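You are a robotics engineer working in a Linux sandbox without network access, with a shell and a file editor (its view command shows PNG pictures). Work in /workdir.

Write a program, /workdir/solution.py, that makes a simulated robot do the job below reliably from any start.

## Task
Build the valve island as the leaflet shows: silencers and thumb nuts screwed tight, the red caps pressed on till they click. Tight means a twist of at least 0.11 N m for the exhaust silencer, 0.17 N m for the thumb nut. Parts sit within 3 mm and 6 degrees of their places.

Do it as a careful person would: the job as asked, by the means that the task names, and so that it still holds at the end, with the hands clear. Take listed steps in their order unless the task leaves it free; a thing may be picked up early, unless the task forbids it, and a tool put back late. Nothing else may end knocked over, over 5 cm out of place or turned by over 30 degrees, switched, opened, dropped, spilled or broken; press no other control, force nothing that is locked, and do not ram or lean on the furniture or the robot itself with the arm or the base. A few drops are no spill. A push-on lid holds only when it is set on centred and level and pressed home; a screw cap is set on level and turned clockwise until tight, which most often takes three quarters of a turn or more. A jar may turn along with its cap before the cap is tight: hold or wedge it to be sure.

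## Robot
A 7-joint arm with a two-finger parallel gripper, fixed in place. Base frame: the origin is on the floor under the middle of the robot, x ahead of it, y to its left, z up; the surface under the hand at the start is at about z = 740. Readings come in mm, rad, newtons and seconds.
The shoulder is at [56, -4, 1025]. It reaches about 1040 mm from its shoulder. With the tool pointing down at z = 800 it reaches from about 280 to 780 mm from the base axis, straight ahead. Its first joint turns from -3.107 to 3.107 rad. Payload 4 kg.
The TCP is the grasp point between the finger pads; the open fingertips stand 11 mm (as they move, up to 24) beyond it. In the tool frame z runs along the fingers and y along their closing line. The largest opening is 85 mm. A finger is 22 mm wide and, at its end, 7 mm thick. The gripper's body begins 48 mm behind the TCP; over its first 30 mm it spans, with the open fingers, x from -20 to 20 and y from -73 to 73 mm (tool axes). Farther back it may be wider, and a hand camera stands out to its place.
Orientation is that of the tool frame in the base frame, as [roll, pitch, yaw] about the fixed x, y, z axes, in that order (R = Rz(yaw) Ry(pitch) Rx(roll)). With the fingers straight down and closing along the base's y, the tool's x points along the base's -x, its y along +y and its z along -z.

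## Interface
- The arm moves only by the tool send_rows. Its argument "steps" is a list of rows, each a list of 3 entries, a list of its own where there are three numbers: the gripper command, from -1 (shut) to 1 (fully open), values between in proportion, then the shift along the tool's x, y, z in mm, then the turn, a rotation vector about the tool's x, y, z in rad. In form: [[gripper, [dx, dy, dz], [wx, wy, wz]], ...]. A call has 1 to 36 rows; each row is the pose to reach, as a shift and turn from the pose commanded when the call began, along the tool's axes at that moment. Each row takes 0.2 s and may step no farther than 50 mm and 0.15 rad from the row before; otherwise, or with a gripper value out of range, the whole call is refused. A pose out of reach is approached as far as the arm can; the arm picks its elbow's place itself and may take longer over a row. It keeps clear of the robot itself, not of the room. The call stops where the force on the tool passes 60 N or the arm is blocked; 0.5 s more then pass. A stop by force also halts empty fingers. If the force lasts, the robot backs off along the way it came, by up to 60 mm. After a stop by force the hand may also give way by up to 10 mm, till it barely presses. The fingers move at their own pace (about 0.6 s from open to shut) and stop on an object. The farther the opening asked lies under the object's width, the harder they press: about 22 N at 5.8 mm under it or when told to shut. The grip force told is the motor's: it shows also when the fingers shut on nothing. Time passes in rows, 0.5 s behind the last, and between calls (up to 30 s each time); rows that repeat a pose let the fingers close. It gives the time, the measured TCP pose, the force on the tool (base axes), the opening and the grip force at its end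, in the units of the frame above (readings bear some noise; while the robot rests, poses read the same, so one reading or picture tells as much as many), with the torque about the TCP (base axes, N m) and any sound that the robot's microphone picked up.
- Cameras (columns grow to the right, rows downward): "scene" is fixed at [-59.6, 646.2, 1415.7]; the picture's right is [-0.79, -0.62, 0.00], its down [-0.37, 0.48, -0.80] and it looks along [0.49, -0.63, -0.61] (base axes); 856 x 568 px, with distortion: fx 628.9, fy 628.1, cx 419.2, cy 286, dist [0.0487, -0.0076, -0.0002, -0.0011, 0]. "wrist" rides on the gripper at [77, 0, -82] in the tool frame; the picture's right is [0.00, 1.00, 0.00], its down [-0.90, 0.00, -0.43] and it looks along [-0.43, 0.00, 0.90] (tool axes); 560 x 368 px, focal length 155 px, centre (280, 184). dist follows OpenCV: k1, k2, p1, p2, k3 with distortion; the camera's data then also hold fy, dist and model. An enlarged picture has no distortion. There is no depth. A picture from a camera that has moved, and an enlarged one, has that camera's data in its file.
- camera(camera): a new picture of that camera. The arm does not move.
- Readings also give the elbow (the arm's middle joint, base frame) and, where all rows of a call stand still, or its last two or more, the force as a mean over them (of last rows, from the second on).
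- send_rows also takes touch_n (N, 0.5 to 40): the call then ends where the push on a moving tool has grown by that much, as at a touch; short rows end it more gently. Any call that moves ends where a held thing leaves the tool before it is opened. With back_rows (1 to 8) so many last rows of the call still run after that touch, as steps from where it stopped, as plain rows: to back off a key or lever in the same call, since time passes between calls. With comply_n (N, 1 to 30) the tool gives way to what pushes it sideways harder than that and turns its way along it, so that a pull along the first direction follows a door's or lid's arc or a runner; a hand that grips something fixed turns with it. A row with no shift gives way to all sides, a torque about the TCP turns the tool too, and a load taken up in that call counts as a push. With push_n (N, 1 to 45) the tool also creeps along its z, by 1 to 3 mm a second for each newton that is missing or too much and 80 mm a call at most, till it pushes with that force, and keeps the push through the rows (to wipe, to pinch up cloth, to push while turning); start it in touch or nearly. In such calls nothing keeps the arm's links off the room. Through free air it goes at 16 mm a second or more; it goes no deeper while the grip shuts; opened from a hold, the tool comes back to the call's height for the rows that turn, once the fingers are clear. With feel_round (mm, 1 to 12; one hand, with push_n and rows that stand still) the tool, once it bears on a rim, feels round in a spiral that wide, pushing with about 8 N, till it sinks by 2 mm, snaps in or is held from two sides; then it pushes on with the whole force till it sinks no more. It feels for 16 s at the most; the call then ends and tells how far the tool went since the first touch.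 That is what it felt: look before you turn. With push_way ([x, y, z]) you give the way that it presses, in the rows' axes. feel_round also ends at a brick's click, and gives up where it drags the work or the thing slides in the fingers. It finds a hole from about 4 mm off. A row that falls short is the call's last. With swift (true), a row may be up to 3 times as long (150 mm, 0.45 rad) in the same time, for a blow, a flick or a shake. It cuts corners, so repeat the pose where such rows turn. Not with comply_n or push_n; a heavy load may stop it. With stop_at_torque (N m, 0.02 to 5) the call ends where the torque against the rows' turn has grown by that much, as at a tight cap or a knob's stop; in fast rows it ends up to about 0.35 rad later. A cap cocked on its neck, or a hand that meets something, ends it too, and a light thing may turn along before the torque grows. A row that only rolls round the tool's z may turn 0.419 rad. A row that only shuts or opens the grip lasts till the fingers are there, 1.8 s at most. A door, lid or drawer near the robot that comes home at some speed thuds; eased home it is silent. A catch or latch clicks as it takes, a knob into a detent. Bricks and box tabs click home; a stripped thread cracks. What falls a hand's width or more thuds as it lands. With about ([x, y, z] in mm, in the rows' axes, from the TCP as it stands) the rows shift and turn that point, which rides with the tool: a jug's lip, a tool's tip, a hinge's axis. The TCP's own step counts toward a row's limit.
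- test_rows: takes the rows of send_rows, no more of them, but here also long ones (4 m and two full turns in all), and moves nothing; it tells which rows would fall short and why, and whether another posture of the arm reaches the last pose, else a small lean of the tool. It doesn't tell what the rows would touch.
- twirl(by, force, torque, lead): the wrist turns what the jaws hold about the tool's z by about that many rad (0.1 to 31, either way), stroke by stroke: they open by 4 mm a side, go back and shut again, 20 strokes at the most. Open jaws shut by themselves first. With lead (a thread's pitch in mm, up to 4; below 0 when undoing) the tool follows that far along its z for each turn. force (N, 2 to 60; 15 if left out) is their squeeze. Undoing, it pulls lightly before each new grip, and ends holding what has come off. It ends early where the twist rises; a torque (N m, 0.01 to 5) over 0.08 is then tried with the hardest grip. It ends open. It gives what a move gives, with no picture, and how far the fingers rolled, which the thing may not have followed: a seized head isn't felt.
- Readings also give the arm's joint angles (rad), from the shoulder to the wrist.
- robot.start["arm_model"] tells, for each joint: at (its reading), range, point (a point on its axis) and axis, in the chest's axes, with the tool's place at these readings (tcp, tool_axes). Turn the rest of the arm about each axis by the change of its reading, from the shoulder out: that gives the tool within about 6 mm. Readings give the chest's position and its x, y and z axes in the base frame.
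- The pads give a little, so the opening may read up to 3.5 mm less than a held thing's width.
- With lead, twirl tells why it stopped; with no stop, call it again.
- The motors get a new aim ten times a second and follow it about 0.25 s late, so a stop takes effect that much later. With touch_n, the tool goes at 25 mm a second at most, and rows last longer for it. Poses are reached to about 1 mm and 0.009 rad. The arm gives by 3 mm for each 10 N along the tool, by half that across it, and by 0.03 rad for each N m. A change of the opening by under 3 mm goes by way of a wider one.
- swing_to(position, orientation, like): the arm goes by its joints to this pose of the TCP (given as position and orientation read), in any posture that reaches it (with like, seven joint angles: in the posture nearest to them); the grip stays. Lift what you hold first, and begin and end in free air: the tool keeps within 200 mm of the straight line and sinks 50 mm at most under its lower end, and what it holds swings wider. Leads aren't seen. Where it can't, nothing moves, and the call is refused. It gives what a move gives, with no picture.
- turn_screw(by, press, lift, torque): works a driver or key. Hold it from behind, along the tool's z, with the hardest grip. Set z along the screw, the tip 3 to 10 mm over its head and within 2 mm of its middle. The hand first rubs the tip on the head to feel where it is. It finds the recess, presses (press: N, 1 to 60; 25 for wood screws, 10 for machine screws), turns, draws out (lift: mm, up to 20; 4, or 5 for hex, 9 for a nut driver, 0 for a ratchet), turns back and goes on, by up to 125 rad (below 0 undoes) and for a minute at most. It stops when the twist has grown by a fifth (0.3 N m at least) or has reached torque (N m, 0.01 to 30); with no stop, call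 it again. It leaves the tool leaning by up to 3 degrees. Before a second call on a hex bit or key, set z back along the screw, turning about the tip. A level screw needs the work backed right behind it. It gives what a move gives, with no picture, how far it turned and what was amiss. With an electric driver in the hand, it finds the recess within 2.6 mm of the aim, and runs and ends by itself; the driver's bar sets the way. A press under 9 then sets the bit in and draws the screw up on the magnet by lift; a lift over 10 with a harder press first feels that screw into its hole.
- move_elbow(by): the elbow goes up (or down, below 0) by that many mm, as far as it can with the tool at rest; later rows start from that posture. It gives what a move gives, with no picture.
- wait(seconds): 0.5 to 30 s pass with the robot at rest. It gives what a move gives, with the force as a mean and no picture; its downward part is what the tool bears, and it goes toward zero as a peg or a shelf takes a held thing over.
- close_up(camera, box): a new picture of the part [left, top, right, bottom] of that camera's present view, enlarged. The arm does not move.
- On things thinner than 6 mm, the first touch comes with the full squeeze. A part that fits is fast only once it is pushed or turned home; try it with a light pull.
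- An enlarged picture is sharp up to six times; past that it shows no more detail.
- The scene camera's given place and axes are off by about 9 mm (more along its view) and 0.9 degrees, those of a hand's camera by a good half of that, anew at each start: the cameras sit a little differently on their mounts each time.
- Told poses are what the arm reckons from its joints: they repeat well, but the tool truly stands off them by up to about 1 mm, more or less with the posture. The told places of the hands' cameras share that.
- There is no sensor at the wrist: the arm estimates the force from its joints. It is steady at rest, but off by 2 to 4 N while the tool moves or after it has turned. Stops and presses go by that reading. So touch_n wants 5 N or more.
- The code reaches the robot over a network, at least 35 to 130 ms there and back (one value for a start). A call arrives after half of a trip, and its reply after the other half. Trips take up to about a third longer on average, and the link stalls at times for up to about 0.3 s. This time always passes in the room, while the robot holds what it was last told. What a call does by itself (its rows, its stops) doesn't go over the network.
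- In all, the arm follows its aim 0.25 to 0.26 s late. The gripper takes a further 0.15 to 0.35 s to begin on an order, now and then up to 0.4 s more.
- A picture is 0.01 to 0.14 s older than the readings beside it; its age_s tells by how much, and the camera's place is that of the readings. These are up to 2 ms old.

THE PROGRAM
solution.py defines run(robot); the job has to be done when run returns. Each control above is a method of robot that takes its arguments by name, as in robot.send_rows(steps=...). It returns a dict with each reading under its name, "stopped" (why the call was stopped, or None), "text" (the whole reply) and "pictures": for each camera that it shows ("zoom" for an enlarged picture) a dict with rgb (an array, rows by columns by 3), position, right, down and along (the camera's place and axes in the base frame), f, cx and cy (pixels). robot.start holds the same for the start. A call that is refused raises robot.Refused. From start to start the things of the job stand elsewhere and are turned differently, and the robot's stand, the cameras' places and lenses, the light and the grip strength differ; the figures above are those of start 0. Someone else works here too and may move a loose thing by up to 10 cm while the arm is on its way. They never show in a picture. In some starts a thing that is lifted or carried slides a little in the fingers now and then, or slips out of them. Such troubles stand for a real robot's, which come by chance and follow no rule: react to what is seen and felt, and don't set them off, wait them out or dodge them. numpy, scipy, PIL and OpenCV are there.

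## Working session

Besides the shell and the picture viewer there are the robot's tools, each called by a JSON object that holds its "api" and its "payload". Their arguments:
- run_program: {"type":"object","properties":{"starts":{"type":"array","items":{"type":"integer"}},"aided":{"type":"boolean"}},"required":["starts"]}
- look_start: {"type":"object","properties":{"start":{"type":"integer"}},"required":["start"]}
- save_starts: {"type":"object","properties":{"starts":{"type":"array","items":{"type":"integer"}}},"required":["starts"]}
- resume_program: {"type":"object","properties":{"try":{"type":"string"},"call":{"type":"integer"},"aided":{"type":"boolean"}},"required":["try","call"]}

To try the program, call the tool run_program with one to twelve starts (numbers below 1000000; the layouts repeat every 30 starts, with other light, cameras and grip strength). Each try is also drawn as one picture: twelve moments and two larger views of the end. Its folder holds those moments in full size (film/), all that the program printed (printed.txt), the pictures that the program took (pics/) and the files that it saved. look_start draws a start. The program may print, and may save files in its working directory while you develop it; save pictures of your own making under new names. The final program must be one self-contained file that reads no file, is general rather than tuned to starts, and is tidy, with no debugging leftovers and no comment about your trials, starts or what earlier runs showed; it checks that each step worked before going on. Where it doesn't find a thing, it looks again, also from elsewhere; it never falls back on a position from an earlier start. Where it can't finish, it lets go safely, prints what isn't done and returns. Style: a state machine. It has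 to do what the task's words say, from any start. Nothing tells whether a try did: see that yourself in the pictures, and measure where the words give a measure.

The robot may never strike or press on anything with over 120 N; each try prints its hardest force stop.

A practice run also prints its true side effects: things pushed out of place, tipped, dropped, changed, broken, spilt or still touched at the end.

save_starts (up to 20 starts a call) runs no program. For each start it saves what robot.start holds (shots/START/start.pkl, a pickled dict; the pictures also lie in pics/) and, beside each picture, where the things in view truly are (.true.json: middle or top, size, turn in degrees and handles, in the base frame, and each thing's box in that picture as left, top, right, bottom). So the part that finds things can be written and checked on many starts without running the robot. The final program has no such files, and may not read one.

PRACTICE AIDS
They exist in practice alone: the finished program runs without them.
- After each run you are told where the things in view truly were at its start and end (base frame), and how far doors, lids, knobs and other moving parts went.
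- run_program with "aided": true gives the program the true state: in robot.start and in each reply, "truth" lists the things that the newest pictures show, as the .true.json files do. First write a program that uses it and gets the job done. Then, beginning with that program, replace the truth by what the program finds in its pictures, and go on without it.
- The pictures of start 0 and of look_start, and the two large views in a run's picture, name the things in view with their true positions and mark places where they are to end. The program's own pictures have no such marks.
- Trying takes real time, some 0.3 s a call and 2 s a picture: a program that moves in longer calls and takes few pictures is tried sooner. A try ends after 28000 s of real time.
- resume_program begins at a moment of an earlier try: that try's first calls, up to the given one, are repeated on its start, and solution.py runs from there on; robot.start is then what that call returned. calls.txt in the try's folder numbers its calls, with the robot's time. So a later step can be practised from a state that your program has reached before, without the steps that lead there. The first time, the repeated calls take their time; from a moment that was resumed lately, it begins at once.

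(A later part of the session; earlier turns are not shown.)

```bash
cd /workdir && cat src/a_base.py src/d_arm.py
```

```text
"""Builds the valve island that the leaflet shows.

The hand camera is calibrated on the manifold, the bench is surveyed, and a state machine
takes each part through: find, pick, (set down nearer or upright), fit, check.
Lengths are in mm and angles in rad; poses are 4 x 4 matrices in the base frame.
"""
import re
from contextlib import suppress
from copy import copy
from functools import lru_cache
from itertools import product

import cv2
import numpy as np
from numpy.lib.stride_tricks import sliding_window_view
from scipy.optimize import least_squares
from scipy.spatial import ConvexHull
from scipy.spatial.transform import Rotation


class Trouble(Exception):
    """A step did not go as planned; the state machine decides what follows."""


# ---------------------------------------------------------------- geometry

X, Y, Z = np.eye(3)


def pose(position=(0, 0, 0), rotation=None):
    matrix = np.eye(4)
    matrix[:3, 3] = position
    if rotation is not None:
        matrix[:3, :3] = rotation
    return matrix


def rot(vector):
    return Rotation.from_rotvec(vector).as_matrix()


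def rotvec(matrix):
    return Rotation.from_matrix(matrix[:3, :3]).as_rotvec()


def turn(vector):
    return pose(rotation=rot(vector))


def shift(x=0.0, y=0.0, z=0.0):
    return pose((x, y, z))


def inverse(matrix):
    return pose(-matrix[:3, :3].T @ matrix[:3, 3], matrix[:3, :3].T)


def apply(matrix, points):
    return np.asarray(points, float) @ matrix[:3, :3].T + matrix[:3, 3]


def norm(vector):
    return np.linalg.norm(vector, axis=-1)


def unit(vector):
    return vector / np.maximum(norm(vector)[..., None], 1e-12)


def wrap(angle):
    return (angle + np.pi) % (2 * np.pi) - np.pi


def heading(vector):
    return np.arctan2(vector[1], vector[0])


def ramp(value, low, high):
    """0 at low, 1 at high, in proportion between them."""
    return np.clip((value - low) / (high - low), 0, 1)


DOWN = turn(np.pi * X)


def pointing_down(position, yaw, lean=(0, 0, 0)):
    """A tool pose with the fingers down, then leant by a level rotation vector."""
    return pose(position) @ turn(lean) @ turn(yaw * Z) @ DOWN


def bend(first, second):
    """The shortest rotation vector that takes one unit vector to another."""
    axis = np.cross(first, second)
    if norm(axis) < 1e-6:
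        return np.pi * (first @ second < 0) * unit(np.cross(first, (0.0, 1.0, 0.0)))
    return unit(axis) * np.arctan2(norm(axis), first @ second)


# ---------------------------------------------------------------- the arm

POSE_SCATTER = np.array([0.35, 0.003])  # of the tool about its command: mm, rad
OFFSET_PRIORS = (0.5, 0.5, 10.0, 0.2, 0.2, 0.2)  # weights for a bias and a mount shift of zero
GIVE = 0.6  # of the arm and its servos along the tool, mm per N


def awkward(angles):
    """Whether the wrist is near or past its dead point, where rows may turn it over."""
    return np.sin(np.maximum(angles[..., 5], 0)) * np.cos(angles[..., 4]) < 0.12


class Arm:
    """Moves the tool through poses of the base frame and keeps track of the commanded pose."""

    def __init__(self, robot):
        self.robot = robot
        model, chest = robot.start["arm_model"], np.array(robot.start["chest position"])
        joints = chest + model["point"]
        self.shoulder = np.array([*joints[0, :2], joints[1, 2]])
        self.upper, self.fore = norm(joints[3] - joints[1]), norm(joints[5] - joints[3])
        self.hand = norm(joints[5] - chest - model["tcp"])
        self.limits = np.array(model["range"])
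        self.mount, self.correction, self.tint = CAMERA_MOUNT, np.eye(4), np.ones(3)
        self.bias, self.offsets = np.zeros(3), np.c_[np.diag(OFFSET_PRIORS), np.zeros(6)]
        self.opening, self.clicked = FULL_GAP, False
        self.aim, self.doubt = np.eye(4), np.ones(2)
        self.take(robot.start)
        self.seen(robot.start["pictures"]["wrist"])

    # readings

    def take(self, reply, expected=None):
        """Notes a reply; True if the tool is where it was expected.

        Readings scatter about the commanded pose, which is therefore filtered from them."""
        self.reply = reply
        self.gap, self.joints = reply["finger_gap"], np.array(reply["joint angles"])
        self.stopped = reply.get("stopped") or ""
        self.clicked |= any(sound in str(reply.get("heard")) for sound in ("click", "snap"))
        self.force = np.array(reply.get("mean force") or reply["contact_force"])
        self.tool = pose(np.array(reply["position"]) + self.bias,
                         Rotation.from_euler("xyz", reply["orientation"]).as_matrix())
        if expected is None:
            self.aim, self.doubt = self.tool.copy(), 9 * POSE_SCATTER ** 2
            return False
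        off, twist = self.tool[:3, 3] - expected[:3, 3], rotvec(self.tool @ inverse(expected))
        self.doubt += (self.doubt[1] * norm(expected[:3, 3] - self.aim[:3, 3]) ** 2 + 0.002, 1e-7)
        agrees = np.array([norm(off) < 3 + 2 * np.sqrt(self.doubt[0]), norm(twist) < 0.02])
        gain = np.where(agrees, self.doubt / (self.doubt + POSE_SCATTER ** 2), 1)
        self.aim = pose(expected[:3, 3] + gain[0] * off, rot(gain[1] * twist) @ expected[:3, :3])
        self.doubt = gain * POSE_SCATTER ** 2
        if self.stopped:
            self.aim[:3, 3], self.doubt[0] = self.tool[:3, 3], 4.0
        return agrees.all() and not self.stopped

    def seen(self, picture):
        """Makes a view of a hand picture, and keeps the readings in step with its pose.

        What lies between the two is a bias of the readings and a shift of the camera's mount."""
        tool = told_pose(picture) @ inverse(CAMERA_MOUNT)
        self.offsets = np.vstack([self.offsets, np.c_[
            np.eye(3), tool[:3, :3], tool[:3, 3] - self.reply["position"]]])
        bias, moved = np.linalg.lstsq(self.offsets[:, :6], self.offsets[:, 6],
                                      rcond=None)[0].reshape(2, 3)
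        self.aim[:3, 3] += bias - self.bias
        self.bias, self.mount = bias, pose(moved) @ CAMERA_MOUNT
        view = View(picture, self.mount, self.correction, self.tint, self.gap)
        self.tool = view.tool
        return view

    def look(self, point=None, zoom=1.0):
        """A hand picture, enlarged about a point."""
        if point is None:
            return self.seen(self.robot.camera(camera="wrist")["pictures"]["wrist"])
        local = apply(inverse(self.tool @ self.mount @ self.correction), point)
        half = WRIST_PICTURE / 2 / zoom
        middle = local[:2] / max(local[2], 1.0) * WRIST_FOCAL + WRIST_PICTURE / 2
        middle = np.clip(middle, half, WRIST_PICTURE - half)
        frame = [int(round(v)) for v in (*(middle - half), *(middle + half))]
        return self.seen(self.robot.close_up(camera="wrist", box=frame)["pictures"]["zoom"])

    # reach

    def wrist(self, tool):
        return (tool[..., :3, 3] - self.hand * tool[..., :3, 2] - self.shoulder).T

    def posture(self, tool):
        """The joint angles, with the elbow up, for a tool pose or for each of many."""
        x, y, z = self.wrist(tool)
        azimuth, radius = np.arctan2(y, x), np.hypot(x, y)
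        elbow = np.arccos(np.clip((radius ** 2 + z ** 2 - self.upper ** 2 - self.fore ** 2)
                                  / (2 * self.upper * self.fore), -1, 1))
        pitch = (np.arctan2(radius, z)
                 - np.arctan2(self.fore * np.sin(elbow), self.upper + self.fore * np.cos(elbow)))
        forearm = Rotation.from_euler("ZY", np.stack([azimuth, pitch + elbow], axis=-1))
        ahead, aside, along = np.moveaxis(forearm.inv().as_matrix() @ tool[..., :3, :3], -2, 0)
        roll = np.arctan(aside.T[2] / (ahead.T[2] + 1e-9))
        flex = np.arctan2(ahead.T[2] * np.cos(roll) + aside.T[2] * np.sin(roll), along.T[2])
        spin = wrap(np.pi - np.arctan2(*(aside.T * np.cos(roll) - ahead.T * np.sin(roll))[:2]))
        return np.stack([azimuth, pitch, 0 * roll, elbow, -roll, flex, spin], axis=-1)

    def plain(self):
        """Whether the arm is in such a posture now, with shoulder and wrist not bent backward."""
        return self.joints[1] > 0 and not awkward(self.joints)

    def reaches(self, tool):
        """Whether the arm takes a tool pose, or each of many, with some room to spare."""
        (x, y, z), angles = self.wrist(tool), self.posture(tool)
        inside = (angles > self.limits[:, 0] + 0.1) & (angles < self.limits[:, 1] - 0.05)
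        return (inside.all(axis=-1) & (angles[..., 3] > 0.35) & ((np.hypot(x, y) > 270) | (z > 0))
                & (abs(angles[..., 6]) < 2.7) & (abs(self.spin(tool)) < 2.7))

    def enters(self, tool):
        """Whether the arm reaches a pose and the way in to it."""
        return self.reaches(tool) & self.reaches(tool @ shift(z=-70))

    def outward(self, point):
        return (point - self.shoulder) * (1, 1, 0)

    def spin(self, tool):
        """The tool's yaw against the outward direction; the last joint follows this closely."""
        yaw = np.arctan2(tool[..., 1, 0] + tool[..., 0, 1], tool[..., 0, 0] - tool[..., 1, 1])
        return wrap(yaw - heading(self.outward(tool[..., :3, 3]).T))

    def arc(self, start, end, count):
        """Poses from start to end round the shoulder, turning the way the last joint allows."""
        def polar(tool):
            way = self.outward(tool[:3, 3])
            lean = rot(-heading(way) * Z) @ bend(-Z, tool[:3, 2])
            return np.r_[heading(way), norm(way), tool[2, 3], self.spin(tool), lean]

        first, last = polar(start), polar(end)
        first[3] = self.joints[6] + wrap(first[3] - self.joints[6])
        poses = []
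        for azimuth, radius, z, spin, *lean in np.linspace(first, last, count + 1)[1:]:
            round_ = rot(azimuth * Z)
            x, y, _ = self.shoulder + radius * round_[:, 0]
            poses.append(pointing_down((x, y, z), azimuth + spin, round_ @ lean))
        return poses

    def sweep(self, start, end, finer=1):
        """An arc in steps that a row may take, or finer."""
        poses = [start] + self.arc(start, end, 12)
        steps = [inverse(a) @ b for a, b in zip(poses, poses[1:])]
        rows = 12 * max(max(norm(s[:3, 3]) / 45, norm(rotvec(s)) / 0.14) for s in steps)
        return self.arc(start, end, finer * int(np.ceil(rows + 1e-6)))

    @staticmethod
    def line(start, end, step):
        """Poses along a straight line, at most step apart."""
        way, twist = end[:3, 3] - start[:3, 3], rotvec(end @ inverse(start))
        count = int(np.ceil(max(norm(way) / step, norm(twist) / 0.12, 1e-6)))
        return [pose(start[:3, 3] + way * t, rot(twist * t) @ start[:3, :3])
                for t in np.linspace(0, 1, count + 1)[1:]]

    # motion

    def rows(self, poses):
        local = [inverse(self.aim) @ target for target in poses]
        grip = float(np.clip(2 * self.opening / FULL_GAP - 1, -1, 1))
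        return [[grip, p[:3, 3].tolist(), rotvec(p).tolist()] for p in local]

    def follow(self, poses, **options):
        """Goes through the poses; True if nothing stopped the move."""
        while poses:
            too_far = [norm(rotvec(inverse(self.aim) @ p)) > 2.9 for p in poses[:36]]
            count = (too_far + [True]).index(True)
            reply = self.robot.send_rows(steps=self.rows(poses[:count]), **options)
            if not self.take(reply, poses[count - 1]):
                return False
            poses = poses[count:]
        return True

    def go(self, poses):
        """Goes through the poses. After a small miss it lets the arm settle, or corrects it."""
        if self.follow(poses):
            return
        if not self.stopped and norm((self.tool - poses[-1])[:3, 3]) < 15 and norm(self.force) < 10:
            self.aim = poses[-1].copy()
            if self.follow([self.aim]) or self.straight(poses[-1]):
                return
        raise Trouble(self.stopped or "the arm fell short")

    def straight(self, target, step=20.0, **options):
        return self.follow(self.line(self.aim, target, step), **options)

    def swing_to(self, target, like):
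        """Goes by the joints, if it can, to a pose in free air, in the posture for another pose."""
        with suppress(self.robot.Refused):
            self.take(self.robot.swing_to(
                position=(target[:3, 3] - self.bias).tolist(), like=self.posture(like).tolist(),
                orientation=Rotation.from_matrix(target[:3, :3]).as_euler("xyz").tolist()))
        if self.stopped:
            raise Trouble(self.stopped)

    def grip(self, opening):
        self.opening = opening
        self.follow([self.aim])

    def push(self, force, rows=8, **options):
        """Presses along the tool with a force."""
        self.take(self.robot.send_rows(steps=self.rows([self.aim] * rows), push_n=force, **options))

    def ease(self):
        """Takes most of the push off what the tool bears on."""
        bearing = -self.force @ self.tool[:3, 2]
        if bearing > 6:
            self.follow([self.aim @ shift(z=-GIVE * (bearing - 3))])

    def twirl(self, angle, **options):
        """Turns a part in strokes; gives the twist that it ended at, or 0 if it turned freely."""
        self.take(self.robot.twirl(by=float(angle), **options))
        self.opening = self.gap
        told = re.search(r"about ([\d.]+) N m", self.stopped)
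        return float(told[1]) if told else options["torque"] * ("rose to" in self.stopped)

    def raise_elbow(self):
        if abs(self.joints[2]) > 0.35:
            self.take(self.robot.move_elbow(by=200), self.aim)
```

```bash
cd /workdir && cat src/h_job.py | head -330
```

```text
# ---------------------------------------------------------------- the leaflet


class Mount:
    """How a kind of part goes on, with the features that show its seat to the camera.

    Level is the seat's height on the manifold. Rim and entered are heights of the part's foot
    above the seat: where it stands if it misses the hole, and under which it is surely in.
    A part that would hide its seat from the camera is first held aside."""

    def __init__(self, level, rim, entered, *features, pitch=0.0, torque=0.0, aside=0.0):
        self.level, self.rim, self.entered = level, rim, entered
        self.pitch, self.torque, self.aside = pitch, torque, aside
        self.features = Kind("seat", None, Shape(*features, spacing=1), loose=False)


def pin(radius, height, chamfer, at=(0, 0)):
    return lathe((radius, 0), (radius, height - chamfer), (radius - chamfer, height), at=at)


POCKET = Mount(0.0, POCKET_DEPTH, 2.0, *[spot(4.4, 0, (0, y)) for y in (-14, 0, 14)])
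MOUNTS = {
    SILENCER: Mount(-8.4, 8.4, 7.0, spot(6, 8.4), pitch=1.34, torque=0.17),
    GREEN: POCKET, ORANGE: POCKET, BLOCK: POCKET,
    BAR: Mount(28.0, 16.0, 3.0, *[pin(3, 16, 0.7, (x, 0)) for x, _ in STUDS], aside=-16.0),
    NUT: Mount(36.0, 8.0, 7.2, pin(3, 8, 0.7), pitch=1.0, torque=0.23),
    COIL: Mount(28.0, 34.0, 3.0, pin(4.5, 34, 1.1)),
    CAP: Mount(52.6, 9.4, 3.0, pin(4.5, 9.4, 1.1))}


class Seat:
    """A place on the manifold for one part."""

    def __init__(self, kind, where, x, y):
        self.kind, self.mount, self.name = kind, MOUNTS[kind], f"{kind.name} {where}"
        self.local = shift(x, y, self.mount.level)
        self.thing = None
        self.felt = self.clicked = False  # whether the part was felt to bear, and heard to snap


def leaflet():
    """The seats in the leaflet's order."""
    seats = [Seat(SILENCER, f"in port {n + 1}", *at) for n, at in enumerate(PORTS)]
    seats += [Seat(kind, f"in pocket {n + 1}", POCKETS[n], 0)
              for kind, n in ((GREEN, 0), (GREEN, 3), (ORANGE, 1), (ORANGE, 4), (BLOCK, 2))]
    seats += [Seat(BAR, "on the studs", 0, STUDS[0][1])]
    seats += [Seat(NUT, f"on stud {n + 1}", *at) for n, at in enumerate(STUDS)]
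    return seats + [Seat(kind, f"on valve {n + 1}", POCKETS[n], STEM[1])
                    for kind in (COIL, CAP) for n in (0, 1, 3, 4)]


# ---------------------------------------------------------------- the state machine

BENCH_HEIGHT = 740.0
STANDOFF = 55.0  # from a part, for the last look before taking it
HOVER = 30.0  # over a rim, for the last look before fitting
NUT_GAP = 0.6  # left under a nut till both are on, so that the bar stays level
MOST_STATES = 150  # for one item of the agenda
MOST_TROUBLES = 8


class Job:
    """The state machine. Each state is a method that returns the next one, or None at the end."""

    def __init__(self, robot):
        self.robot, self.arm = robot, Arm(robot)
        self.bench = self.plan = None
        self.seats, self.agenda = leaflet(), []
        for seat in self.seats:
            self.agenda += self.items_for(seat)
        self.seat = self.part = self.grasp = self.held = None
        self.last_seen = {}  # where a part of a kind went missing
        self.searches = dict.fromkeys(PARTS, 0)
        self.states = self.troubles = 0
        self.surveyed = self.audited = self.aligned = False

    def items_for(self, seat):
        """The (state, seat) items that put a part on and make it fast."""
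        items = [(self.fetch, seat)]
        if seat.kind is SILENCER:
            items.append((self.tighten, seat))
        elif seat.kind is CAP:
            items.append((self.press, seat))
        elif seat.kind is NUT:
            items.append((self.run_down, seat))
            first, second = (other for other in self.seats if other.kind is NUT)
            if seat is second or second.thing:
                items += [(self.tighten, nut) for nut in (first, second, first)]
        return items

    def run(self):
        state = self.locate if self.arm.plain() else self.unfold
        while state:
            self.states += 1
            try:
                state = state()
            except (Trouble, self.robot.Refused, ArithmeticError, ValueError, cv2.error) as trouble:
                print(f"{state.__name__}: {trouble}")
                self.troubles += 1
                state = None if state == self.finish else self.recover
            if state and (self.troubles > MOST_TROUBLES or self.states > MOST_STATES):
                state = self.finish
        if self.agenda:
            print("Not done:", ", ".join(dict.fromkeys(seat.name for _, seat in self.agenda)))
        else:
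            print("The valve island is built.")

    # helpers

    def move(self, target):
        """Goes over everything to a pose. The wrist passes its dead point by a swing, high up."""
        arm, plan = self.arm, self.plan
        if awkward(arm.joints):
            leaning, plumb = plan.swing_ends(arm.aim, self.held)
            arm.follow(plan.way(leaning, self.held))
            arm.swing_to(plumb, plumb)
        if awkward(arm.posture(target)):
            leaning, plumb = plan.swing_ends(target, self.held)
            arm.go(plan.way(plumb, self.held))
            arm.swing_to(leaning, target)
        arm.go(plan.way(target, self.held))
        arm.raise_elbow()

    def slide(self, target, step=15.0):
        """Goes straight to a pose nearby."""
        self.arm.go(self.arm.line(self.arm.aim, target, step))

    def lower(self, target, step=2.0, slack=np.inf):
        """Goes straight toward a pose till it touches, which must be within slack of the pose.

        The force reading is noisy in motion, so an earlier touch is felt for a second time."""
        for _ in range(2):
            self.arm.straight(target, step, touch_n=7)
            if self.held and not self.holding():
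                raise Trouble("the part has left the fingers")
            if norm(self.arm.tool[:3, 3] - target[:3, 3]) < slack:
                return
        raise Trouble("something is in the way")

    def holding(self):
        return abs(self.arm.gap - self.held.width) < 3.5

    def in_hand(self):
        return Thing(self.held.part.kind, self.arm.tool @ inverse(self.held.hold))

    def place_of(self, seat):
        return self.bench.manifold.place @ seat.local

    def close_look(self, thing):
        return self.arm.look(thing.middle, 1.0 if thing.kind is BAR else 3.0)

    def study(self, point, reach, zoom):
        """Takes a picture and brings what is known about a point up to date."""
        view = self.arm.look(point, zoom)
        self.bench.update(view.behind([self.in_hand()] if self.held else []), point, reach)
        return view

    def circle(self, point, spins, eye):
        """Takes the camera to one side of a point after another, and yields at each."""
        for spin in sorted(spins, key=lambda spin: -spin * self.arm.joints[6]):
            yaw = heading(self.arm.outward(point)) + spin
            self.move(self.plan.sight(point + rot(yaw * Z) @ eye, point, yaw))
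            yield

    def realign(self):
        """Measures anew where the manifold stands, and moves all that belongs to it along."""
        bench, point, self.aligned = self.bench, self.bench.manifold.middle, True
        views = [self.arm.look(point, 1.3).behind([self.in_hand()] if self.held else [])
                 for _ in self.circle(point, (-2, 0, 2), (60, 0, 260))]
        place = find_island(bench.manifold, bench.fitted, views)
        if place is None:
            raise Trouble("the manifold does not show")
        if self.held and self.held.final:
            self.held.goal = place @ inverse(bench.manifold.place) @ self.held.goal
        bench.manifold.place = place
        for seat in self.seats:
            if seat.thing:
                seat.thing.place = self.place_of(seat) @ shift(
                    z=seat.thing.place[2, 3] - self.place_of(seat)[2, 3])

    def done(self):
        """Strikes the present item off the agenda."""
        self.agenda.pop(0)
        self.states, self.troubles, self.aligned = 0, 0, False
        return self.choose

    def lose(self, kind, point):
        """Notes where a part went missing; the search for it begins there."""
        self.last_seen[kind], self.searches[kind] = point, 0

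    # getting to know the bench

    def unfold(self):
        """Goes to a lookout high over the bench, another after each failure, in a plain posture."""
        arm = self.arm
        azimuth = 0.35 * (self.troubles // 2) * (-1) ** self.troubles
        x, y, _ = arm.shoulder + 450 * rot(azimuth * Z)[:, 0]
        lookout = pointing_down((x, y, BENCH_HEIGHT + 360), azimuth)
        arm.follow(arm.sweep(arm.aim, lookout))
        if not arm.plain():
            arm.swing_to(lookout, lookout)
        if not arm.plain():
            raise Trouble("the arm cannot take its working posture")
        return self.locate

    def locate(self):
        """Spots the manifold in a wide picture."""
        arm = self.arm
        middle = np.array([400, 0, BENCH_HEIGHT + MANIFOLD_HEIGHT])
        mark, place = spot_manifold(arm.look(), middle, 800, np.radians(np.arange(0, 180, 4)), 2.5)
        if mark < 0.2:
            raise Trouble("the manifold is not in sight")
        if place[:3, 1] @ arm.outward(place[:3, 3]) < 0:
            place = place @ turn(np.pi * Z)
        self.bench = Bench(place)
        self.plan = Planner(arm, self.bench)
        return self.calibrate

    def calibrate(self):
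        """Looks at the manifold from several sides to learn its pose and the camera's."""
        arm, guess = self.arm, self.bench.frame
        middle, views = guess[:3, 3], []
        for quarter, ahead, aside, height in ((0, 55, 0, 270), (0, 120, 0, 200), (1, 40, 70, 200),
                                              (1, 40, -70, 200), (2, -30, 0, 210)):
            yaw = heading(guess[:, 0]) + quarter * np.pi / 2
            self.move(self.plan.sight(middle + rot(yaw * Z) @ (ahead, aside, height), middle, yaw))
            views.append(arm.look(middle, 2.0))
        traces = [trace for trace in (trace_rings(view, guess) for view in views) if trace]
        if len(traces) < 4:
            raise Trouble("the manifold's pockets do not show")
        correction, place, misfit = calibrate(traces)
        if misfit > 1.5:
            raise Trouble("the views of the manifold disagree")
        arm.correction, arm.tint = correction, arm.tint * colour_cast(views[0])
        for view in views:
            view.pose = view.told @ correction
        self.bench.frame, self.bench.manifold.place = place, facing_front(place, views)
        return self.survey

    def survey(self):
        """Looks over the whole bench from high up."""
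        bench, wide, close = self.bench, [], []
        yaw = heading(bench.frame[:, 1])
        for x, (y, eye) in product((380, 0, -400), ((-20, 55), (280, 120))):
            self.move(self.plan.sight(bench.at(x, eye, 400), bench.at(x, y), yaw))
            wide.append(self.arm.look())
            close.append((self.arm.look(bench.at(x, y), 2.2), bench.at(x, y)))
        bench.find_scenery(wide)
        for view, point in close:
            bench.discover(view, point, 380)
        self.surveyed, self.states, self.troubles = True, 0, 0
        return self.choose

    def search(self):
        """Looks from three sides at one more part of the bench, first where a part was lost."""
        bench, kind, views = self.bench, self.seat.kind, []
        around = self.last_seen.get(kind)
        points = [bench.at(x, y) for x in range(-500, 520, 200) for y in (-120, 70, 260)]
        if around is not None:
            points += [np.r_[around[:2], bench.level], bench.at(-90, 0), bench.at(90, 0)]
            points.sort(key=lambda point: norm(point - around))
        if self.searches[kind] >= 2 * len(points):
            return self.finish
        lap, index = divmod(self.searches[kind], len(points))
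        point, known = points[index], len(bench.parts(kind))
        self.searches[kind] += 1
        for _ in self.circle(point, np.array([-2, 0, 2]) * (1 - 0.3 * lap), (90, 0, 260)):
            if not bench.find_scenery([]):
                bench.find_scenery([self.arm.look()])
            views.append(self.study(point + 20 * Z, 240, 1.8))
            if len(bench.parts(kind)) > known:
                return self.choose
        bench.find_askew(kind, views, point)
        return self.choose

    # taking a part

    def choose(self):
        if not self.agenda:
            return self.audit
        state, self.seat = self.agenda[0]
        return state

    def fetch(self):
        """Chooses a loose part for the present seat. A lost one is sought: it may be in the way."""
        kind, goal = self.seat.kind, self.place_of(self.seat)[:3, 3]
        needed = sum(seat.kind is kind and not seat.thing for seat in self.seats)
        parts = sorted(self.bench.parts(kind), key=lambda part: -part.mark)[:needed]
        if not parts or kind in self.last_seen and len(parts) < needed and self.searches[kind] < 3:
            return self.search
        intruders = self.bench.intruders()
        self.part = min(parts, key=lambda part: (
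            part not in intruders, norm(part.middle - goal) + 400 * (not part.upright)))
        return self.inspect

    def refind(self):
        """Takes the part of the chosen kind that is nearest now; gives how far off it is."""
        kind, before = self.part.kind, self.part.middle
        parts = self.bench.parts(kind)
        self.part = min(parts, key=lambda part: norm(part.middle - before), default=self.part)
        off = norm(self.part.middle - before) if parts else np.inf
        if off > 40:
            self.lose(kind, before)
        return off

    def inspect(self):
        """Looks at the chosen part and its neighbours from above; twice if it is not plain."""
        point = self.part.middle
        height, zoom = (260, 1.6) if self.part.kind is BAR else (210, 1.8)
        self.move(self.plan.above(point, height))
        first = self.study(point, 150, zoom)
        if self.refind() > 40:
            return self.choose
        if not self.part.upright or self.part.mark < 0.75:
            yaw = heading(self.arm.outward(point)) + np.pi / 2
            self.move(self.plan.sight(point + rot(yaw * Z) @ (120, 0, 170), point, yaw))
            self.bench.check(self.part, [self.arm.look(point, 1.5 * zoom), first], afresh=True)
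            if self.refind() > 40:
                return self.choose
        return self.decide

    def decide(self):
        """Plans a grasp that fits the part, or else one that moves it or what is in its way."""
        part, seat = self.part, self.seat
        self.grasp = self.plan.direct(part, self.place_of(seat)) if part.kind is seat.kind else None
        near = sorted((other for other in self.bench.loose
                       if other.kind in PARTS and norm(other.middle - part.middle) < 110),
                      key=lambda other: norm(other.middle - part.middle))
        for other in dict.fromkeys(self.bench.intruders() + near):
            if not self.grasp:
```

```bash
cd /workdir && cat src/h_job.py | tail -n +331
```

```text
                self.part, self.grasp = other, self.plan.restage(other)
        if not self.grasp:
            self.bench.loose.remove(part)
            self.lose(part.kind, part.middle)
            raise Trouble(f"no way to take the {part.kind.name}")
        return self.pick

    def pick(self):
        """Looks once more from close by, then takes the part."""
        arm, grasp, part = self.arm, self.grasp, self.part
        arm.opening = grasp.opening
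        self.plan.tried.append(grasp.tool)
        self.move(grasp.tool @ shift(z=-STANDOFF))
        self.study(part.middle, 70, 1.2 if part.kind is BAR else 2.4)
        if self.refind() > 4:
            return self.choose
        if self.part is not part or self.plan.pick_cost(grasp) == np.inf:
            return self.decide
        arm.opening = grasp.opening
        self.slide(grasp.tool @ shift(z=-STANDOFF + 8))
        self.lower(grasp.tool, 5.0, slack=2.5)
        return self.grip

    def grip(self):
        """Shuts the fingers if the part is still between them, and notes how it sits there."""
        arm, grasp, part = self.arm, self.grasp, self.part
        self.bench.loose.remove(part)
        view = self.close_look(part).behind(self.bench.screens())
        seen = settle(part.kind, part.place, [view], (1.3, 0.8))
        mark, share = judge(part.kind, seen.place, view)
        if mark > least_mark(part.kind) or share < 0.4 or self.troubles > 1:
            arm.grip(0.0)
        if abs(arm.gap - grasp.width) > 3.5:
            self.lose(part.kind, part.middle)
            raise Trouble(f"the {part.kind.name} is not between the fingers")
        view = self.close_look(part)
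        x, _, z = (inverse(grasp.tool) @ view.tool)[:3, 3]
        place = view.tool @ inverse(grasp.hold @ shift(x, 0, z))
        level = rot(heading(view.tool[:3, 1]) * Z)
        place = refine(part.shape, place, [view], (0, 1, 0, 0, 0, 0), level, (1.5, 0.8, 0.6))
        grasp.hold = inverse(place) @ view.tool
        grasp.seeming = inverse(place) @ fit_in_hand(part.shape, place, view)
        self.held = grasp
        return self.carry if grasp.final else self.set_down

    def gauge(self, view):
        """Measures how the part sits in the fingers; gives how far it has slid and turned."""
        held = self.held
        expected = view.tool @ inverse(held.hold)
        place = find_in_hand(held.part.kind, expected @ held.seeming, view)
        if place is None:
            raise Trouble("the part does not show in the fingers")
        place = place @ inverse(held.seeming)
        held.hold = inverse(place) @ view.tool
        middle = held.part.shape.middle
        return (view.tool[:3, :3].T @ (apply(place, middle) - apply(expected, middle)),
                norm(rotvec(place @ inverse(expected))))

    def release(self, spare=RELEASE):
        """Opens the fingers a little and draws them back."""
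        arm, width, self.held = self.arm, self.held.width, None
        arm.ease()
        arm.grip(width + spare)
        self.slide(arm.aim @ shift(z=-STANDOFF))

    def set_down(self):
        """Sets the held part down on open bench."""
        held = self.held
        self.move(shift(z=HOVER) @ held.goal @ held.hold)
        slid, turned = self.gauge(self.study(held.goal[:3, 3], 90, 1.6))
        if turned > 0.1 or norm(slid) > 2 or not self.plan.free(held, held.goal, 6, held.hold):
            return self.unload
        self.slide(shift(z=6) @ held.goal @ held.hold)
        self.lower(shift(z=-2.5) @ held.goal @ held.hold, slack=9.0)
        fall = held.part.shape.heights(held.goal)[0] - self.bench.level
        self.part = Thing(held.part.kind, shift(z=-fall) @ held.goal)
        self.bench.loose.append(self.part)
        self.release(14)
        return self.inspect if self.part.kind is self.seat.kind else self.choose

    def unload(self):
        """Chooses where to set down a part that cannot go where it was meant to."""
        held = self.held
        held.part.place = self.arm.tool @ inverse(held.hold)
        _, held.goal = self.plan.lay_down(held, self.plan.free_spots(held.part))
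        if held.goal is None:
            raise Trouble("no place to set the part down")
        held.final = False
        return self.set_down

    # fitting it

    def carry(self):
        """Brings the part over its seat, and measures both in one picture."""
        held, mount = self.held, self.seat.mount
        over = (mount.rim + HOVER) * Z + mount.aside * self.bench.manifold.place[:3, 1]
        self.move(pose(over) @ held.goal @ held.hold)
        middle = (self.in_hand().middle + held.goal[:3, 3]) / 2
        view = self.arm.look(middle, 1.4 if self.seat.kind is BAR else 3.0)
        slid, turned = self.gauge(view)
        x, _, _ = inverse(held.hold)[:3, 3]
        tilt = np.arccos(min(-held.hold[2, 2], 1.0))
        if tilt > 0.15 or (mount.pitch and (tilt > 0.04 or abs(x) > 1.2)):
            return self.unload
        mark, place = self.sight_seat(view.behind([self.in_hand()]))
        expected = self.place_of(self.seat)
        if not self.aligned and (mark < 0.4 or norm((place - expected)[:3, 3]) > 1.5):
            self.realign()
            return self.carry
        held.goal = pose(place[:3, 3], (place @ inverse(expected) @ held.goal)[:3, :3])
        if self.plan.crowding(held.goal @ held.hold, (held.width + RELEASE,)) == np.inf:
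            return self.unload
        return self.insert

    def sight_seat(self, view):
        """The mark of the present seat's features in a view, and their pose."""
        seat, expected = self.seat, self.place_of(self.seat)
        features = seat.mount.features
        view = view.behind(thing for thing in self.bench.fitted if thing.kind is not BAR
                           and norm(thing.middle[:2] - expected[:2, 3]) > 20)
        spin = 0.004 * (seat.kind is BAR)
        place = refine(features.shape, expected, [view], (0.7, 0.7, 0, 0, 0, spin))
        mark = judge(features, place, view)[0] * (norm((place - expected)[:3, 3]) < 3)
        return mark, place if mark > 0.4 else expected

    def height(self):
        """How high the held part's foot is above its seat."""
        return self.in_hand().place[2, 3] - self.held.goal[2, 3]

    def insert(self):
        """Lowers the part till it bears, feeling round for the hole if it stands on the rim."""
        arm, held, mount = self.arm, self.held, self.seat.mount
        seated, arm.clicked = held.goal @ held.hold, False
        self.slide(shift(z=mount.rim + HOVER - 5) @ seated)
        self.lower(shift(z=mount.rim + 4) @ seated, 5.0, slack=3.5)
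        self.lower(shift(z=-2.5) @ seated)
        if self.height() > mount.entered:
            arm.push(8, feel_round=2)
            if not self.holding():
                raise Trouble("the part has left the fingers")
        if self.height() > mount.entered:
            self.slide(shift(z=HOVER) @ arm.tool)
            self.troubles += 0.5
            return self.carry
        if mount.pitch:
            return self.screw_on
        return self.snap_on if held.part.kind is CAP else self.leave

    def screw_on(self):
        """Gives the part its first turns."""
        self.arm.push(6)
        self.arm.twirl(3 * np.pi, lead=self.seat.mount.pitch, torque=self.seat.mount.torque)
        return self.leave

    def snap_on(self):
        """Presses the held cap home, and listens for its click."""
        self.arm.push(10)
        self.seat.clicked = self.arm.clicked
        return self.leave

    def presume(self, height, felt):
        """Takes the part to be on its seat, and puts a check of that on the agenda."""
        seat = self.seat
        seat.thing, seat.felt = Thing(seat.kind, shift(z=height) @ self.place_of(seat)), felt
        self.bench.fitted.append(seat.thing)
        self.agenda[0] = (self.check, seat)

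    def leave(self):
        """Lets go of the part on its seat."""
        self.presume(max(self.height(), 0) if self.seat.mount.pitch else 0.0, felt=True)
        self.release()
        return self.check

    def check(self):
        """Sees that the part is on its seat: from where the hand is, or else from two sides."""
        highest = self.seat.mount.entered + 1
        if self.seen_seated([self.close_look(self.seat.thing)], highest) is None:
            self.measure(highest)
        return self.done()

    def seen_seated(self, views, highest):
        """The height of the part on the present seat, or None if the views do not show it there."""
        thing, mount = self.seat.thing, self.seat.mount
        bare = mount is POCKET and any(self.sight_seat(view)[0] > 0.8 for view in views)
        views = self.bench.screened(views, thing.middle, but=thing)
        if views and not bare:
            seen = find_seated(thing, views)
            off = (inverse(self.place_of(self.seat)) @ seen.place)[:3, 3]
            least = 0.7 if mount is POCKET and not self.seat.felt else 0.5
            if (seen.mark > least and norm(off[:2]) < 2.5 and -3.5 < off[2] < highest
                    and seen.place[2, 2] > (0.99 if mount.pitch else 0.997)):
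                thing.place = seen.place if mount.pitch else thing.place
                return off[2]
        return None

    def measure(self, highest):
        """The height of the part on the present seat, seen from two opposite sides."""
        seat, point = self.seat, self.seat.thing.middle
        height = self.seen_seated([self.close_look(seat.thing) for _ in self.circle(
            point, (-np.pi / 2, np.pi / 2), (77, 0, 160))], highest)
        if height is None and not self.aligned:
            self.realign()
            return self.measure(highest)
        if height is None:
            self.bench.fitted.remove(seat.thing)
            seat.thing, seat.clicked = None, False
            self.lose(seat.kind, point)
            others = [item for item in self.agenda if item[1] is not seat]
            self.agenda = self.items_for(seat) + others
            raise Trouble(f"the {seat.name} is not in its place")
        return height

    # making it fast

    def screw(self, angle):
        """Turns the part on the present seat; True if it became tight."""
        arm, seat = self.arm, self.seat
        grasp, point = Grasp(seat.thing, Y, -Z, BITES[seat.kind][0]), seat.thing.place[:3, 3]
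        tool = pointing_down(point + grasp.hold[2, 3] * Z, heading(arm.outward(point)) + np.pi / 2)
        arm.opening = grasp.width + 11
        self.move(tool @ shift(z=-STANDOFF))
        self.slide(tool @ shift(z=-25))
        self.lower(tool, 5.0, slack=2.5)
        twist = arm.twirl(angle, lead=seat.mount.pitch, torque=seat.mount.torque)
        self.slide(arm.aim @ shift(z=-STANDOFF))
        return twist >= seat.mount.torque - 0.04

    def run_down(self):
        """Turns a nut down till it nearly meets the bar."""
        way = self.measure(self.seat.mount.rim) - NUT_GAP
        if way < 0.5:
            return self.done()
        self.screw(min(way / self.seat.mount.pitch * 2 * np.pi, 15))
        return self.run_down

    def tighten(self):
        """Turns a part till the twist is reached with the part down on its seat."""
        tight, height = self.screw(15), self.measure(self.seat.mount.rim)
        if tight and height < (2.5 if self.seat.kind is SILENCER else 1.5):
            return self.done()
        if tight:
            raise Trouble(f"the {self.seat.name} jams above its seat")
        return self.tighten

    def press(self):
        """Presses a cap with the shut fingers, unless it has clicked already."""
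        arm, seat = self.arm, self.seat
        if seat.clicked:
            return self.done()
        top = seat.thing.place[:3, 3] + (2 * CAP.shape.half[2] + fingertip(0)) * Z
        tool = pointing_down(top, heading(self.bench.frame[:, 0]))
        arm.opening = 0.0
        self.move(shift(z=15) @ tool)
        self.lower(shift(z=-5) @ tool)
        arm.push(25)
        arm.ease()
        self.slide(shift(z=STANDOFF) @ arm.aim)
        arm.grip(30.0)
        self.measure(3.0)
        return self.done()

    # the end, and troubles

    def audit(self):
        """Checks once more that the parts which hold the others on are all in place."""
        if self.audited:
            return self.finish
        self.audited = True
        self.agenda = [(self.check, seat) for seat in self.seats
                       if seat.kind in (SILENCER, NUT, CAP)]
        self.move(self.plan.above(self.bench.at(0, 0, 80), 200, heading(self.bench.frame[:, 1])))
        return self.choose

    def recover(self):
        """Frees the hand after a trouble and goes on from what is then seen."""
        arm = self.arm
        if not self.surveyed:
            return self.unfold
        self.aligned = False
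        if self.held and self.holding():
            arm.straight(shift(z=HOVER) @ arm.tool)
            return self.unload
        if self.held:
            point = arm.tool[:3, 3]
            self.lose(self.held.part.kind, point)
            if self.held.final and norm((point - self.held.goal[:3, 3])[:2]) < 15:
                self.presume(0.0, felt=False)
            self.held = None
        arm.grip(min(max(arm.opening, arm.gap + 10), FULL_GAP))
        arm.straight(arm.tool @ shift(z=-STANDOFF))
        return self.choose

    def finish(self):
        """Lets go of anything held and takes the hand clear."""
        arm = self.arm
        if self.held and self.holding():
            arm.straight(shift(z=-200) @ arm.aim, 5.0, touch_n=7)
            arm.grip(self.held.width + RELEASE)
        rise = max(BENCH_HEIGHT + 250 - arm.aim[2, 3], 0)
        arm.straight(shift(z=rise) @ arm.aim)


def run(robot):
    Job(robot).run()
```

```bash
cd /workdir && ls runs | tail -14 && head -c 2500 runs/028_start138/calls.txt; echo; head -c 3000 runs/028_start138/printed.txt; cat tmp/dev.py
```

```text
027_start137
027_start139
028_start1093
028_start121
028_start123
028_start124
028_start125
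028_start127
028_start129
028_start132
028_start134
028_start135
028_start136
028_start138
1 0.1 s camera
2 6.2 s send_rows
3 8.6 s send_rows
4 8.7 s camera
5 12.6 s send_rows
6 14.2 s move_elbow
7 14.5 s close_up
8 15.7 s send_rows
9 15.7 s close_up
10 18.9 s send_rows
11 19.1 s close_up
12 20.9 s send_rows
13 20.9 s close_up
14 23.9 s send_rows
15 25.3 s move_elbow
16 25.3 s close_up
17 30.2 s send_rows
18 30.2 s camera
19 30.3 s close_up
20 31.8 s send_rows
21 31.9 s camera
22 31.9 s close_up
23 34.9 s send_rows
24 34.9 s camera
25 35.0 s close_up
26 36.5 s send_rows
27 36.6 s camera
28 36.6 s close_up
29 39.2 s send_rows
30 39.3 s camera
31 39.3 s close_up
32 41.0 s send_rows
33 41.1 s camera
34 41.1 s close_up
35 70.7 s send_rows
36 70.8 s close_up
37 75.7 s send_rows
38 75.7 s close_up
39 77.6 s send_rows
40 77.7 s close_up
41 79.7 s send_rows
42 79.8 s close_up
43 86.2 s send_rows
44 86.2 s close_up
45 90.0 s send_rows
46 90.0 s close_up
47 92.0 s send_rows
48 92.0 s close_up
49 93.1 s send_rows
50 95.7 s send_rows
51 95.7 s close_up
52 96.9 s send_rows
53 96.9 s close_up
54 101.2 s send_rows
55 101.2 s close_up
56 102.0 s send_rows
57 103.5 s send_rows
58 105.8 s send_rows
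59 107.9 s send_rows
60 142.9 s twirl
61 144.2 s send_rows
62 145.5 s send_rows
63 145.6 s close_up
64 150.3 s send_rows
65 153.6 s send_rows
66 154.7 s move_elbow
67 155.6 s send_rows
68 157.4 s send_rows
69 200.3 s twirl
70 201.6 s send_rows
71 204.0 s send_rows
72 204.0 s close_up
73 208.8 s send_rows
74 209.8 s send_rows
75 209.8 s close_up
76 213.5 s send_rows
77 213.6 s close_up
78 217.5 s send_rows
79 217.6 s close_up
80 220.9 s send_rows
81 222.0 s move_elbow
82 222.0 s close_up
83 223.1 s send_rows
84 225.7 s send_rows
85 225.7 s close_up
86 227.1 s send_rows
87 227.2 s close_up
88 230.0 s send_rows
89 230.0 s close_up
90 231.3 s send_rows
91 232.8 s send_rows
92 234.4 s send_rows
93 235.7 s send_rows
94 239.1 s send_rows
95 239.1 s close_up
96 243.5 s send_rows
97 243.5 s close_up
98 246.2 s send_rows
99 246.3 s close_up
100 247.5 s send_rows
101 250.1 s send_rows
102 250.2 s close_up
103 251.4 s send_rows
104 251.5 s close_up
105 258.6 s send_rows
106 261.2 s move_elbow
107 261.2 s close_up
108 262.5 s send_rows
109 264.4 s send_rows
110 265.5 s send_rows
111 266.9 s send_rows
112 271.0 s send_rows
113 272.5 s move_elbow
114 272.6 s close_up
115 275.4 s send_rows
116 275.4 s close_up
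117 276.7 s send_rows
118 279.2 s send_rows
119 279.3 s close_up
120 280.4 s send_rows
121 280.5 s close_up
122 283.3 s send_rows
123 283.3 s close_up
124 284.1 s send_rows
125 
2 calibrate: the arm fell short
514 carry: stopped in row 9: the held thing left the t
644 The valve island is built.


# ---- dev wrapper
import pickle as _pk, time as _time, traceback as _tb, builtins as _bi
_LOG=[]; _T=open('trace.txt','w',buffering=1); _N=[0]; _J=[None]; _P=[0]
def _w(*a): _bi.print(*a,file=_T)
def print(*a):
    _w('PRINT',*a)
    _P[0]+=not str(a[0]).startswith('Done')
    if _P[0]<3 or 'Not' in a[0] or 'built' in a[0]: _bi.print(_N[0],' '.join(map(str,a))[:50])
def _r(v,n=1): return np.round(np.asarray(v,float),n).tolist()
class _Robot:
    def __init__(s,r): s.r=r; s.start=r.start; s.Refused=r.Refused; _LOG.append(('start',{},s.strip(r.start)))
    def strip(s,rep):
        rep=dict(rep); rep['pictures']={k:{a:b for a,b in p.items() if a!='rgb'} for k,p in (rep.get('pictures') or {}).items()}; return rep
    def __getattr__(s,name):
        def call(**k):
            try: rep=getattr(s.r,name)(**k)
            except s.Refused as e:
                _LOG.append((name,k,str(e))); _w('   REFUSED',name,e); raise
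            _N[0]+=1; _LOG.append((name,k,s.strip(rep)))
            o={a:(round(b,2) if isinstance(b,float) else b) for a,b in k.items() if a not in('steps','camera')}
            if name in('camera','close_up'): _w('   #%d'%_N[0],name,k.get('box','')); return rep
            J=_J[0]; p=np.array(rep['position'])
            if J and J.bench: p=apply(inverse(J.bench.frame),p+J.arm.bias)
            _w('   #%d t%.0f'%(_N[0],rep['clock']),name[:5],len(k.get('steps',[])),o or '',_r(p),'gap',rep['finger_gap'],'F',_r(rep.get('mean force') or rep['contact_force']),'j3 %.2f j7 %.2f'%(rep['joint angles'][2],rep['joint angles'][6]),
               *['%s: %s'%(a,str(rep[a])[:70]) for a in('stopped','heard','fingers rolled','the tool went since the first touch') if rep.get(a)])
            return rep
        return call
_S={}
def snap(J):
    t=lambda x:(x.kind.name+str(x.kind.colour),x.place,x.mark); b=J.bench
    return dict(frame=b.frame,manifold=b.manifold.place,scenery=[t(x) for x in b.scenery],fitted=[t(x) for x in b.fitted],loose=[t(x) for x in b.loose],
      arm={k:v for k,v in vars(J.arm).items() if k not in('robot','reply')},part=J.part and t(J.part),seat=J.seat and J.seats.index(J.seat),
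      grasp=J.grasp and {k:v for k,v in vars(J.grasp).items() if k!='part'},held=bool(J.held))
def _loc(P): return inverse(_J[0].bench.frame)@P
def _th(t): return '%s%s %.2f %s'%(t.kind.name,'' if t.upright else '(L)',t.mark,_r(_loc(t.place)[:3,3],0))
def _wrap(obj,name,before=None,after=None):
    f=getattr(obj,name) if obj else globals()[name]
    def g(*a,**k):
        if before: before(*a,**k)
        out=f(*a,**k)
        if after: after(out,*a,**k)
        return out
    g.__name__=name
    setattr(obj,name,g) if obj else globals().__setitem__(name,g)
def _state(n):
    def b(J):
        if J.bench: _S[_N[0]]=_pk.loads(_pk.dumps(snap(J)))
        _w('%s [%s] cpu %.0f'%(n,J.seat.name if J.seat else '',_time.process_time()), _th(J.part) if J.part and n in('inspect','decide','pick') else '')
    return b
for _n in 'unfold locate calibrate survey search inspect decide pick grip set_down unload carry insert screw_on snap_on leave check run_down tighten press audit recover finish'.split():
    if hasattr(Job,_n): _wrap(Job,_n,_state(_n))
_wrap(Job,'survey',after=lambda o,J:_w('  BENCH',_r(J.bench.frame[:3,3]),'; '.join(_th(t) for t in J.bench.scenery+sorted(J.bench.loose,key=lambda t:t.kind.name))))
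_wrap(None,'calibrate',after=lambda o,tr:_w('  CAL',len(tr),_r(o[0][:3,3]),_r(rotvec(o[0]),3),'misfit %.2f'%o[2]))
_wrap(Job,'decide',after=lambda o,J:_w('  GRASP final',J.grasp.final,'open %.0f'%J.grasp.opening,'tilt %.0f'%np.degrees(np.arccos(min(1,-J.grasp.tool[2,2]))),'goal',_r(_loc(J.grasp.goal)[:3,3],0),'up %.1f'%J.grasp.goal[2,2],'' if np.allclose(J.grasp.hold,J.grasp.take) else 'CANT'))
_wrap(Job,'gauge',after=lambda o,J,v:_w('  GAUGE',J.held.part.kind.name,_r(o[0],2),'%.3f'%o[1],'mark %.2f'%judge(J.held.part.kind,v.tool@inverse(J.held.hold),v)[0]))
_wrap(Job,'sight_seat',after=lambda o,J,v:_w('  SEAT',J.seat.kind.name,_r((inverse(J.place_of(J.seat))@o[1])[:2,3],2),'%.2f'%o[0]))
_wrap(Job,'height',after=lambda o,J:_w('  HEIGHT',J.seat.kind.name,'%.1f'%o,'off',_r((_loc(J.in_hand().place)-_loc(J.held.goal))[:2,3],2)))
_wrap(None,'find_seated',after=lambda o,t,v:_w('  SEATED',t.kind.name,len(v),'%.2f'%o.mark,_r((inverse(_J[0].place_of(_J[0].seat))@o.place)[:3,3],2),'tilt %.1f'%np.degrees(np.arccos(min(1,o.place[2,2])))))
_wrap(Job,'grip',after=lambda o,J:_w('  SEEMING',J.part.kind.name,_r(J.held.hold[:3,:3].T@(apply(J.held.seeming,J.part.shape.middle)-J.part.shape.middle),2),'hold',_r(J.held.hold[:3,3],2)))
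_wrap(None,'identify_askew',after=lambda o,v,p,k:_w('  ASKEW',_r(apply(inverse(_J[0].bench.frame),p),0),len(v),_th(o[0]),'up %.2f'%o[0].place[2,2]))
def run(robot):
    try:
        _J[0]=Job(_Robot(robot)); _J[0].run()
    except Exception:
        _w(_tb.format_exc()); _bi.print('CRASH',_tb.format_exc()[-120:])
    finally:
        _pk.dump(_LOG,open('log.pkl','wb')); _pk.dump(_S,open('snaps.pkl','wb'))
_wrap(None,'find_island',after=lambda o,m,f,v:_w('  ISLAND',None if o is None else (_r((inverse(m.place)@o)[:2,3],2),'%.2f deg'%np.degrees(heading((inverse(m.place)@o)[:,0])))))
_wrap(Job,'done',lambda J:_w('PRINT Done:',J.agenda[0][0].__name__,J.agenda[0][1].name))
```

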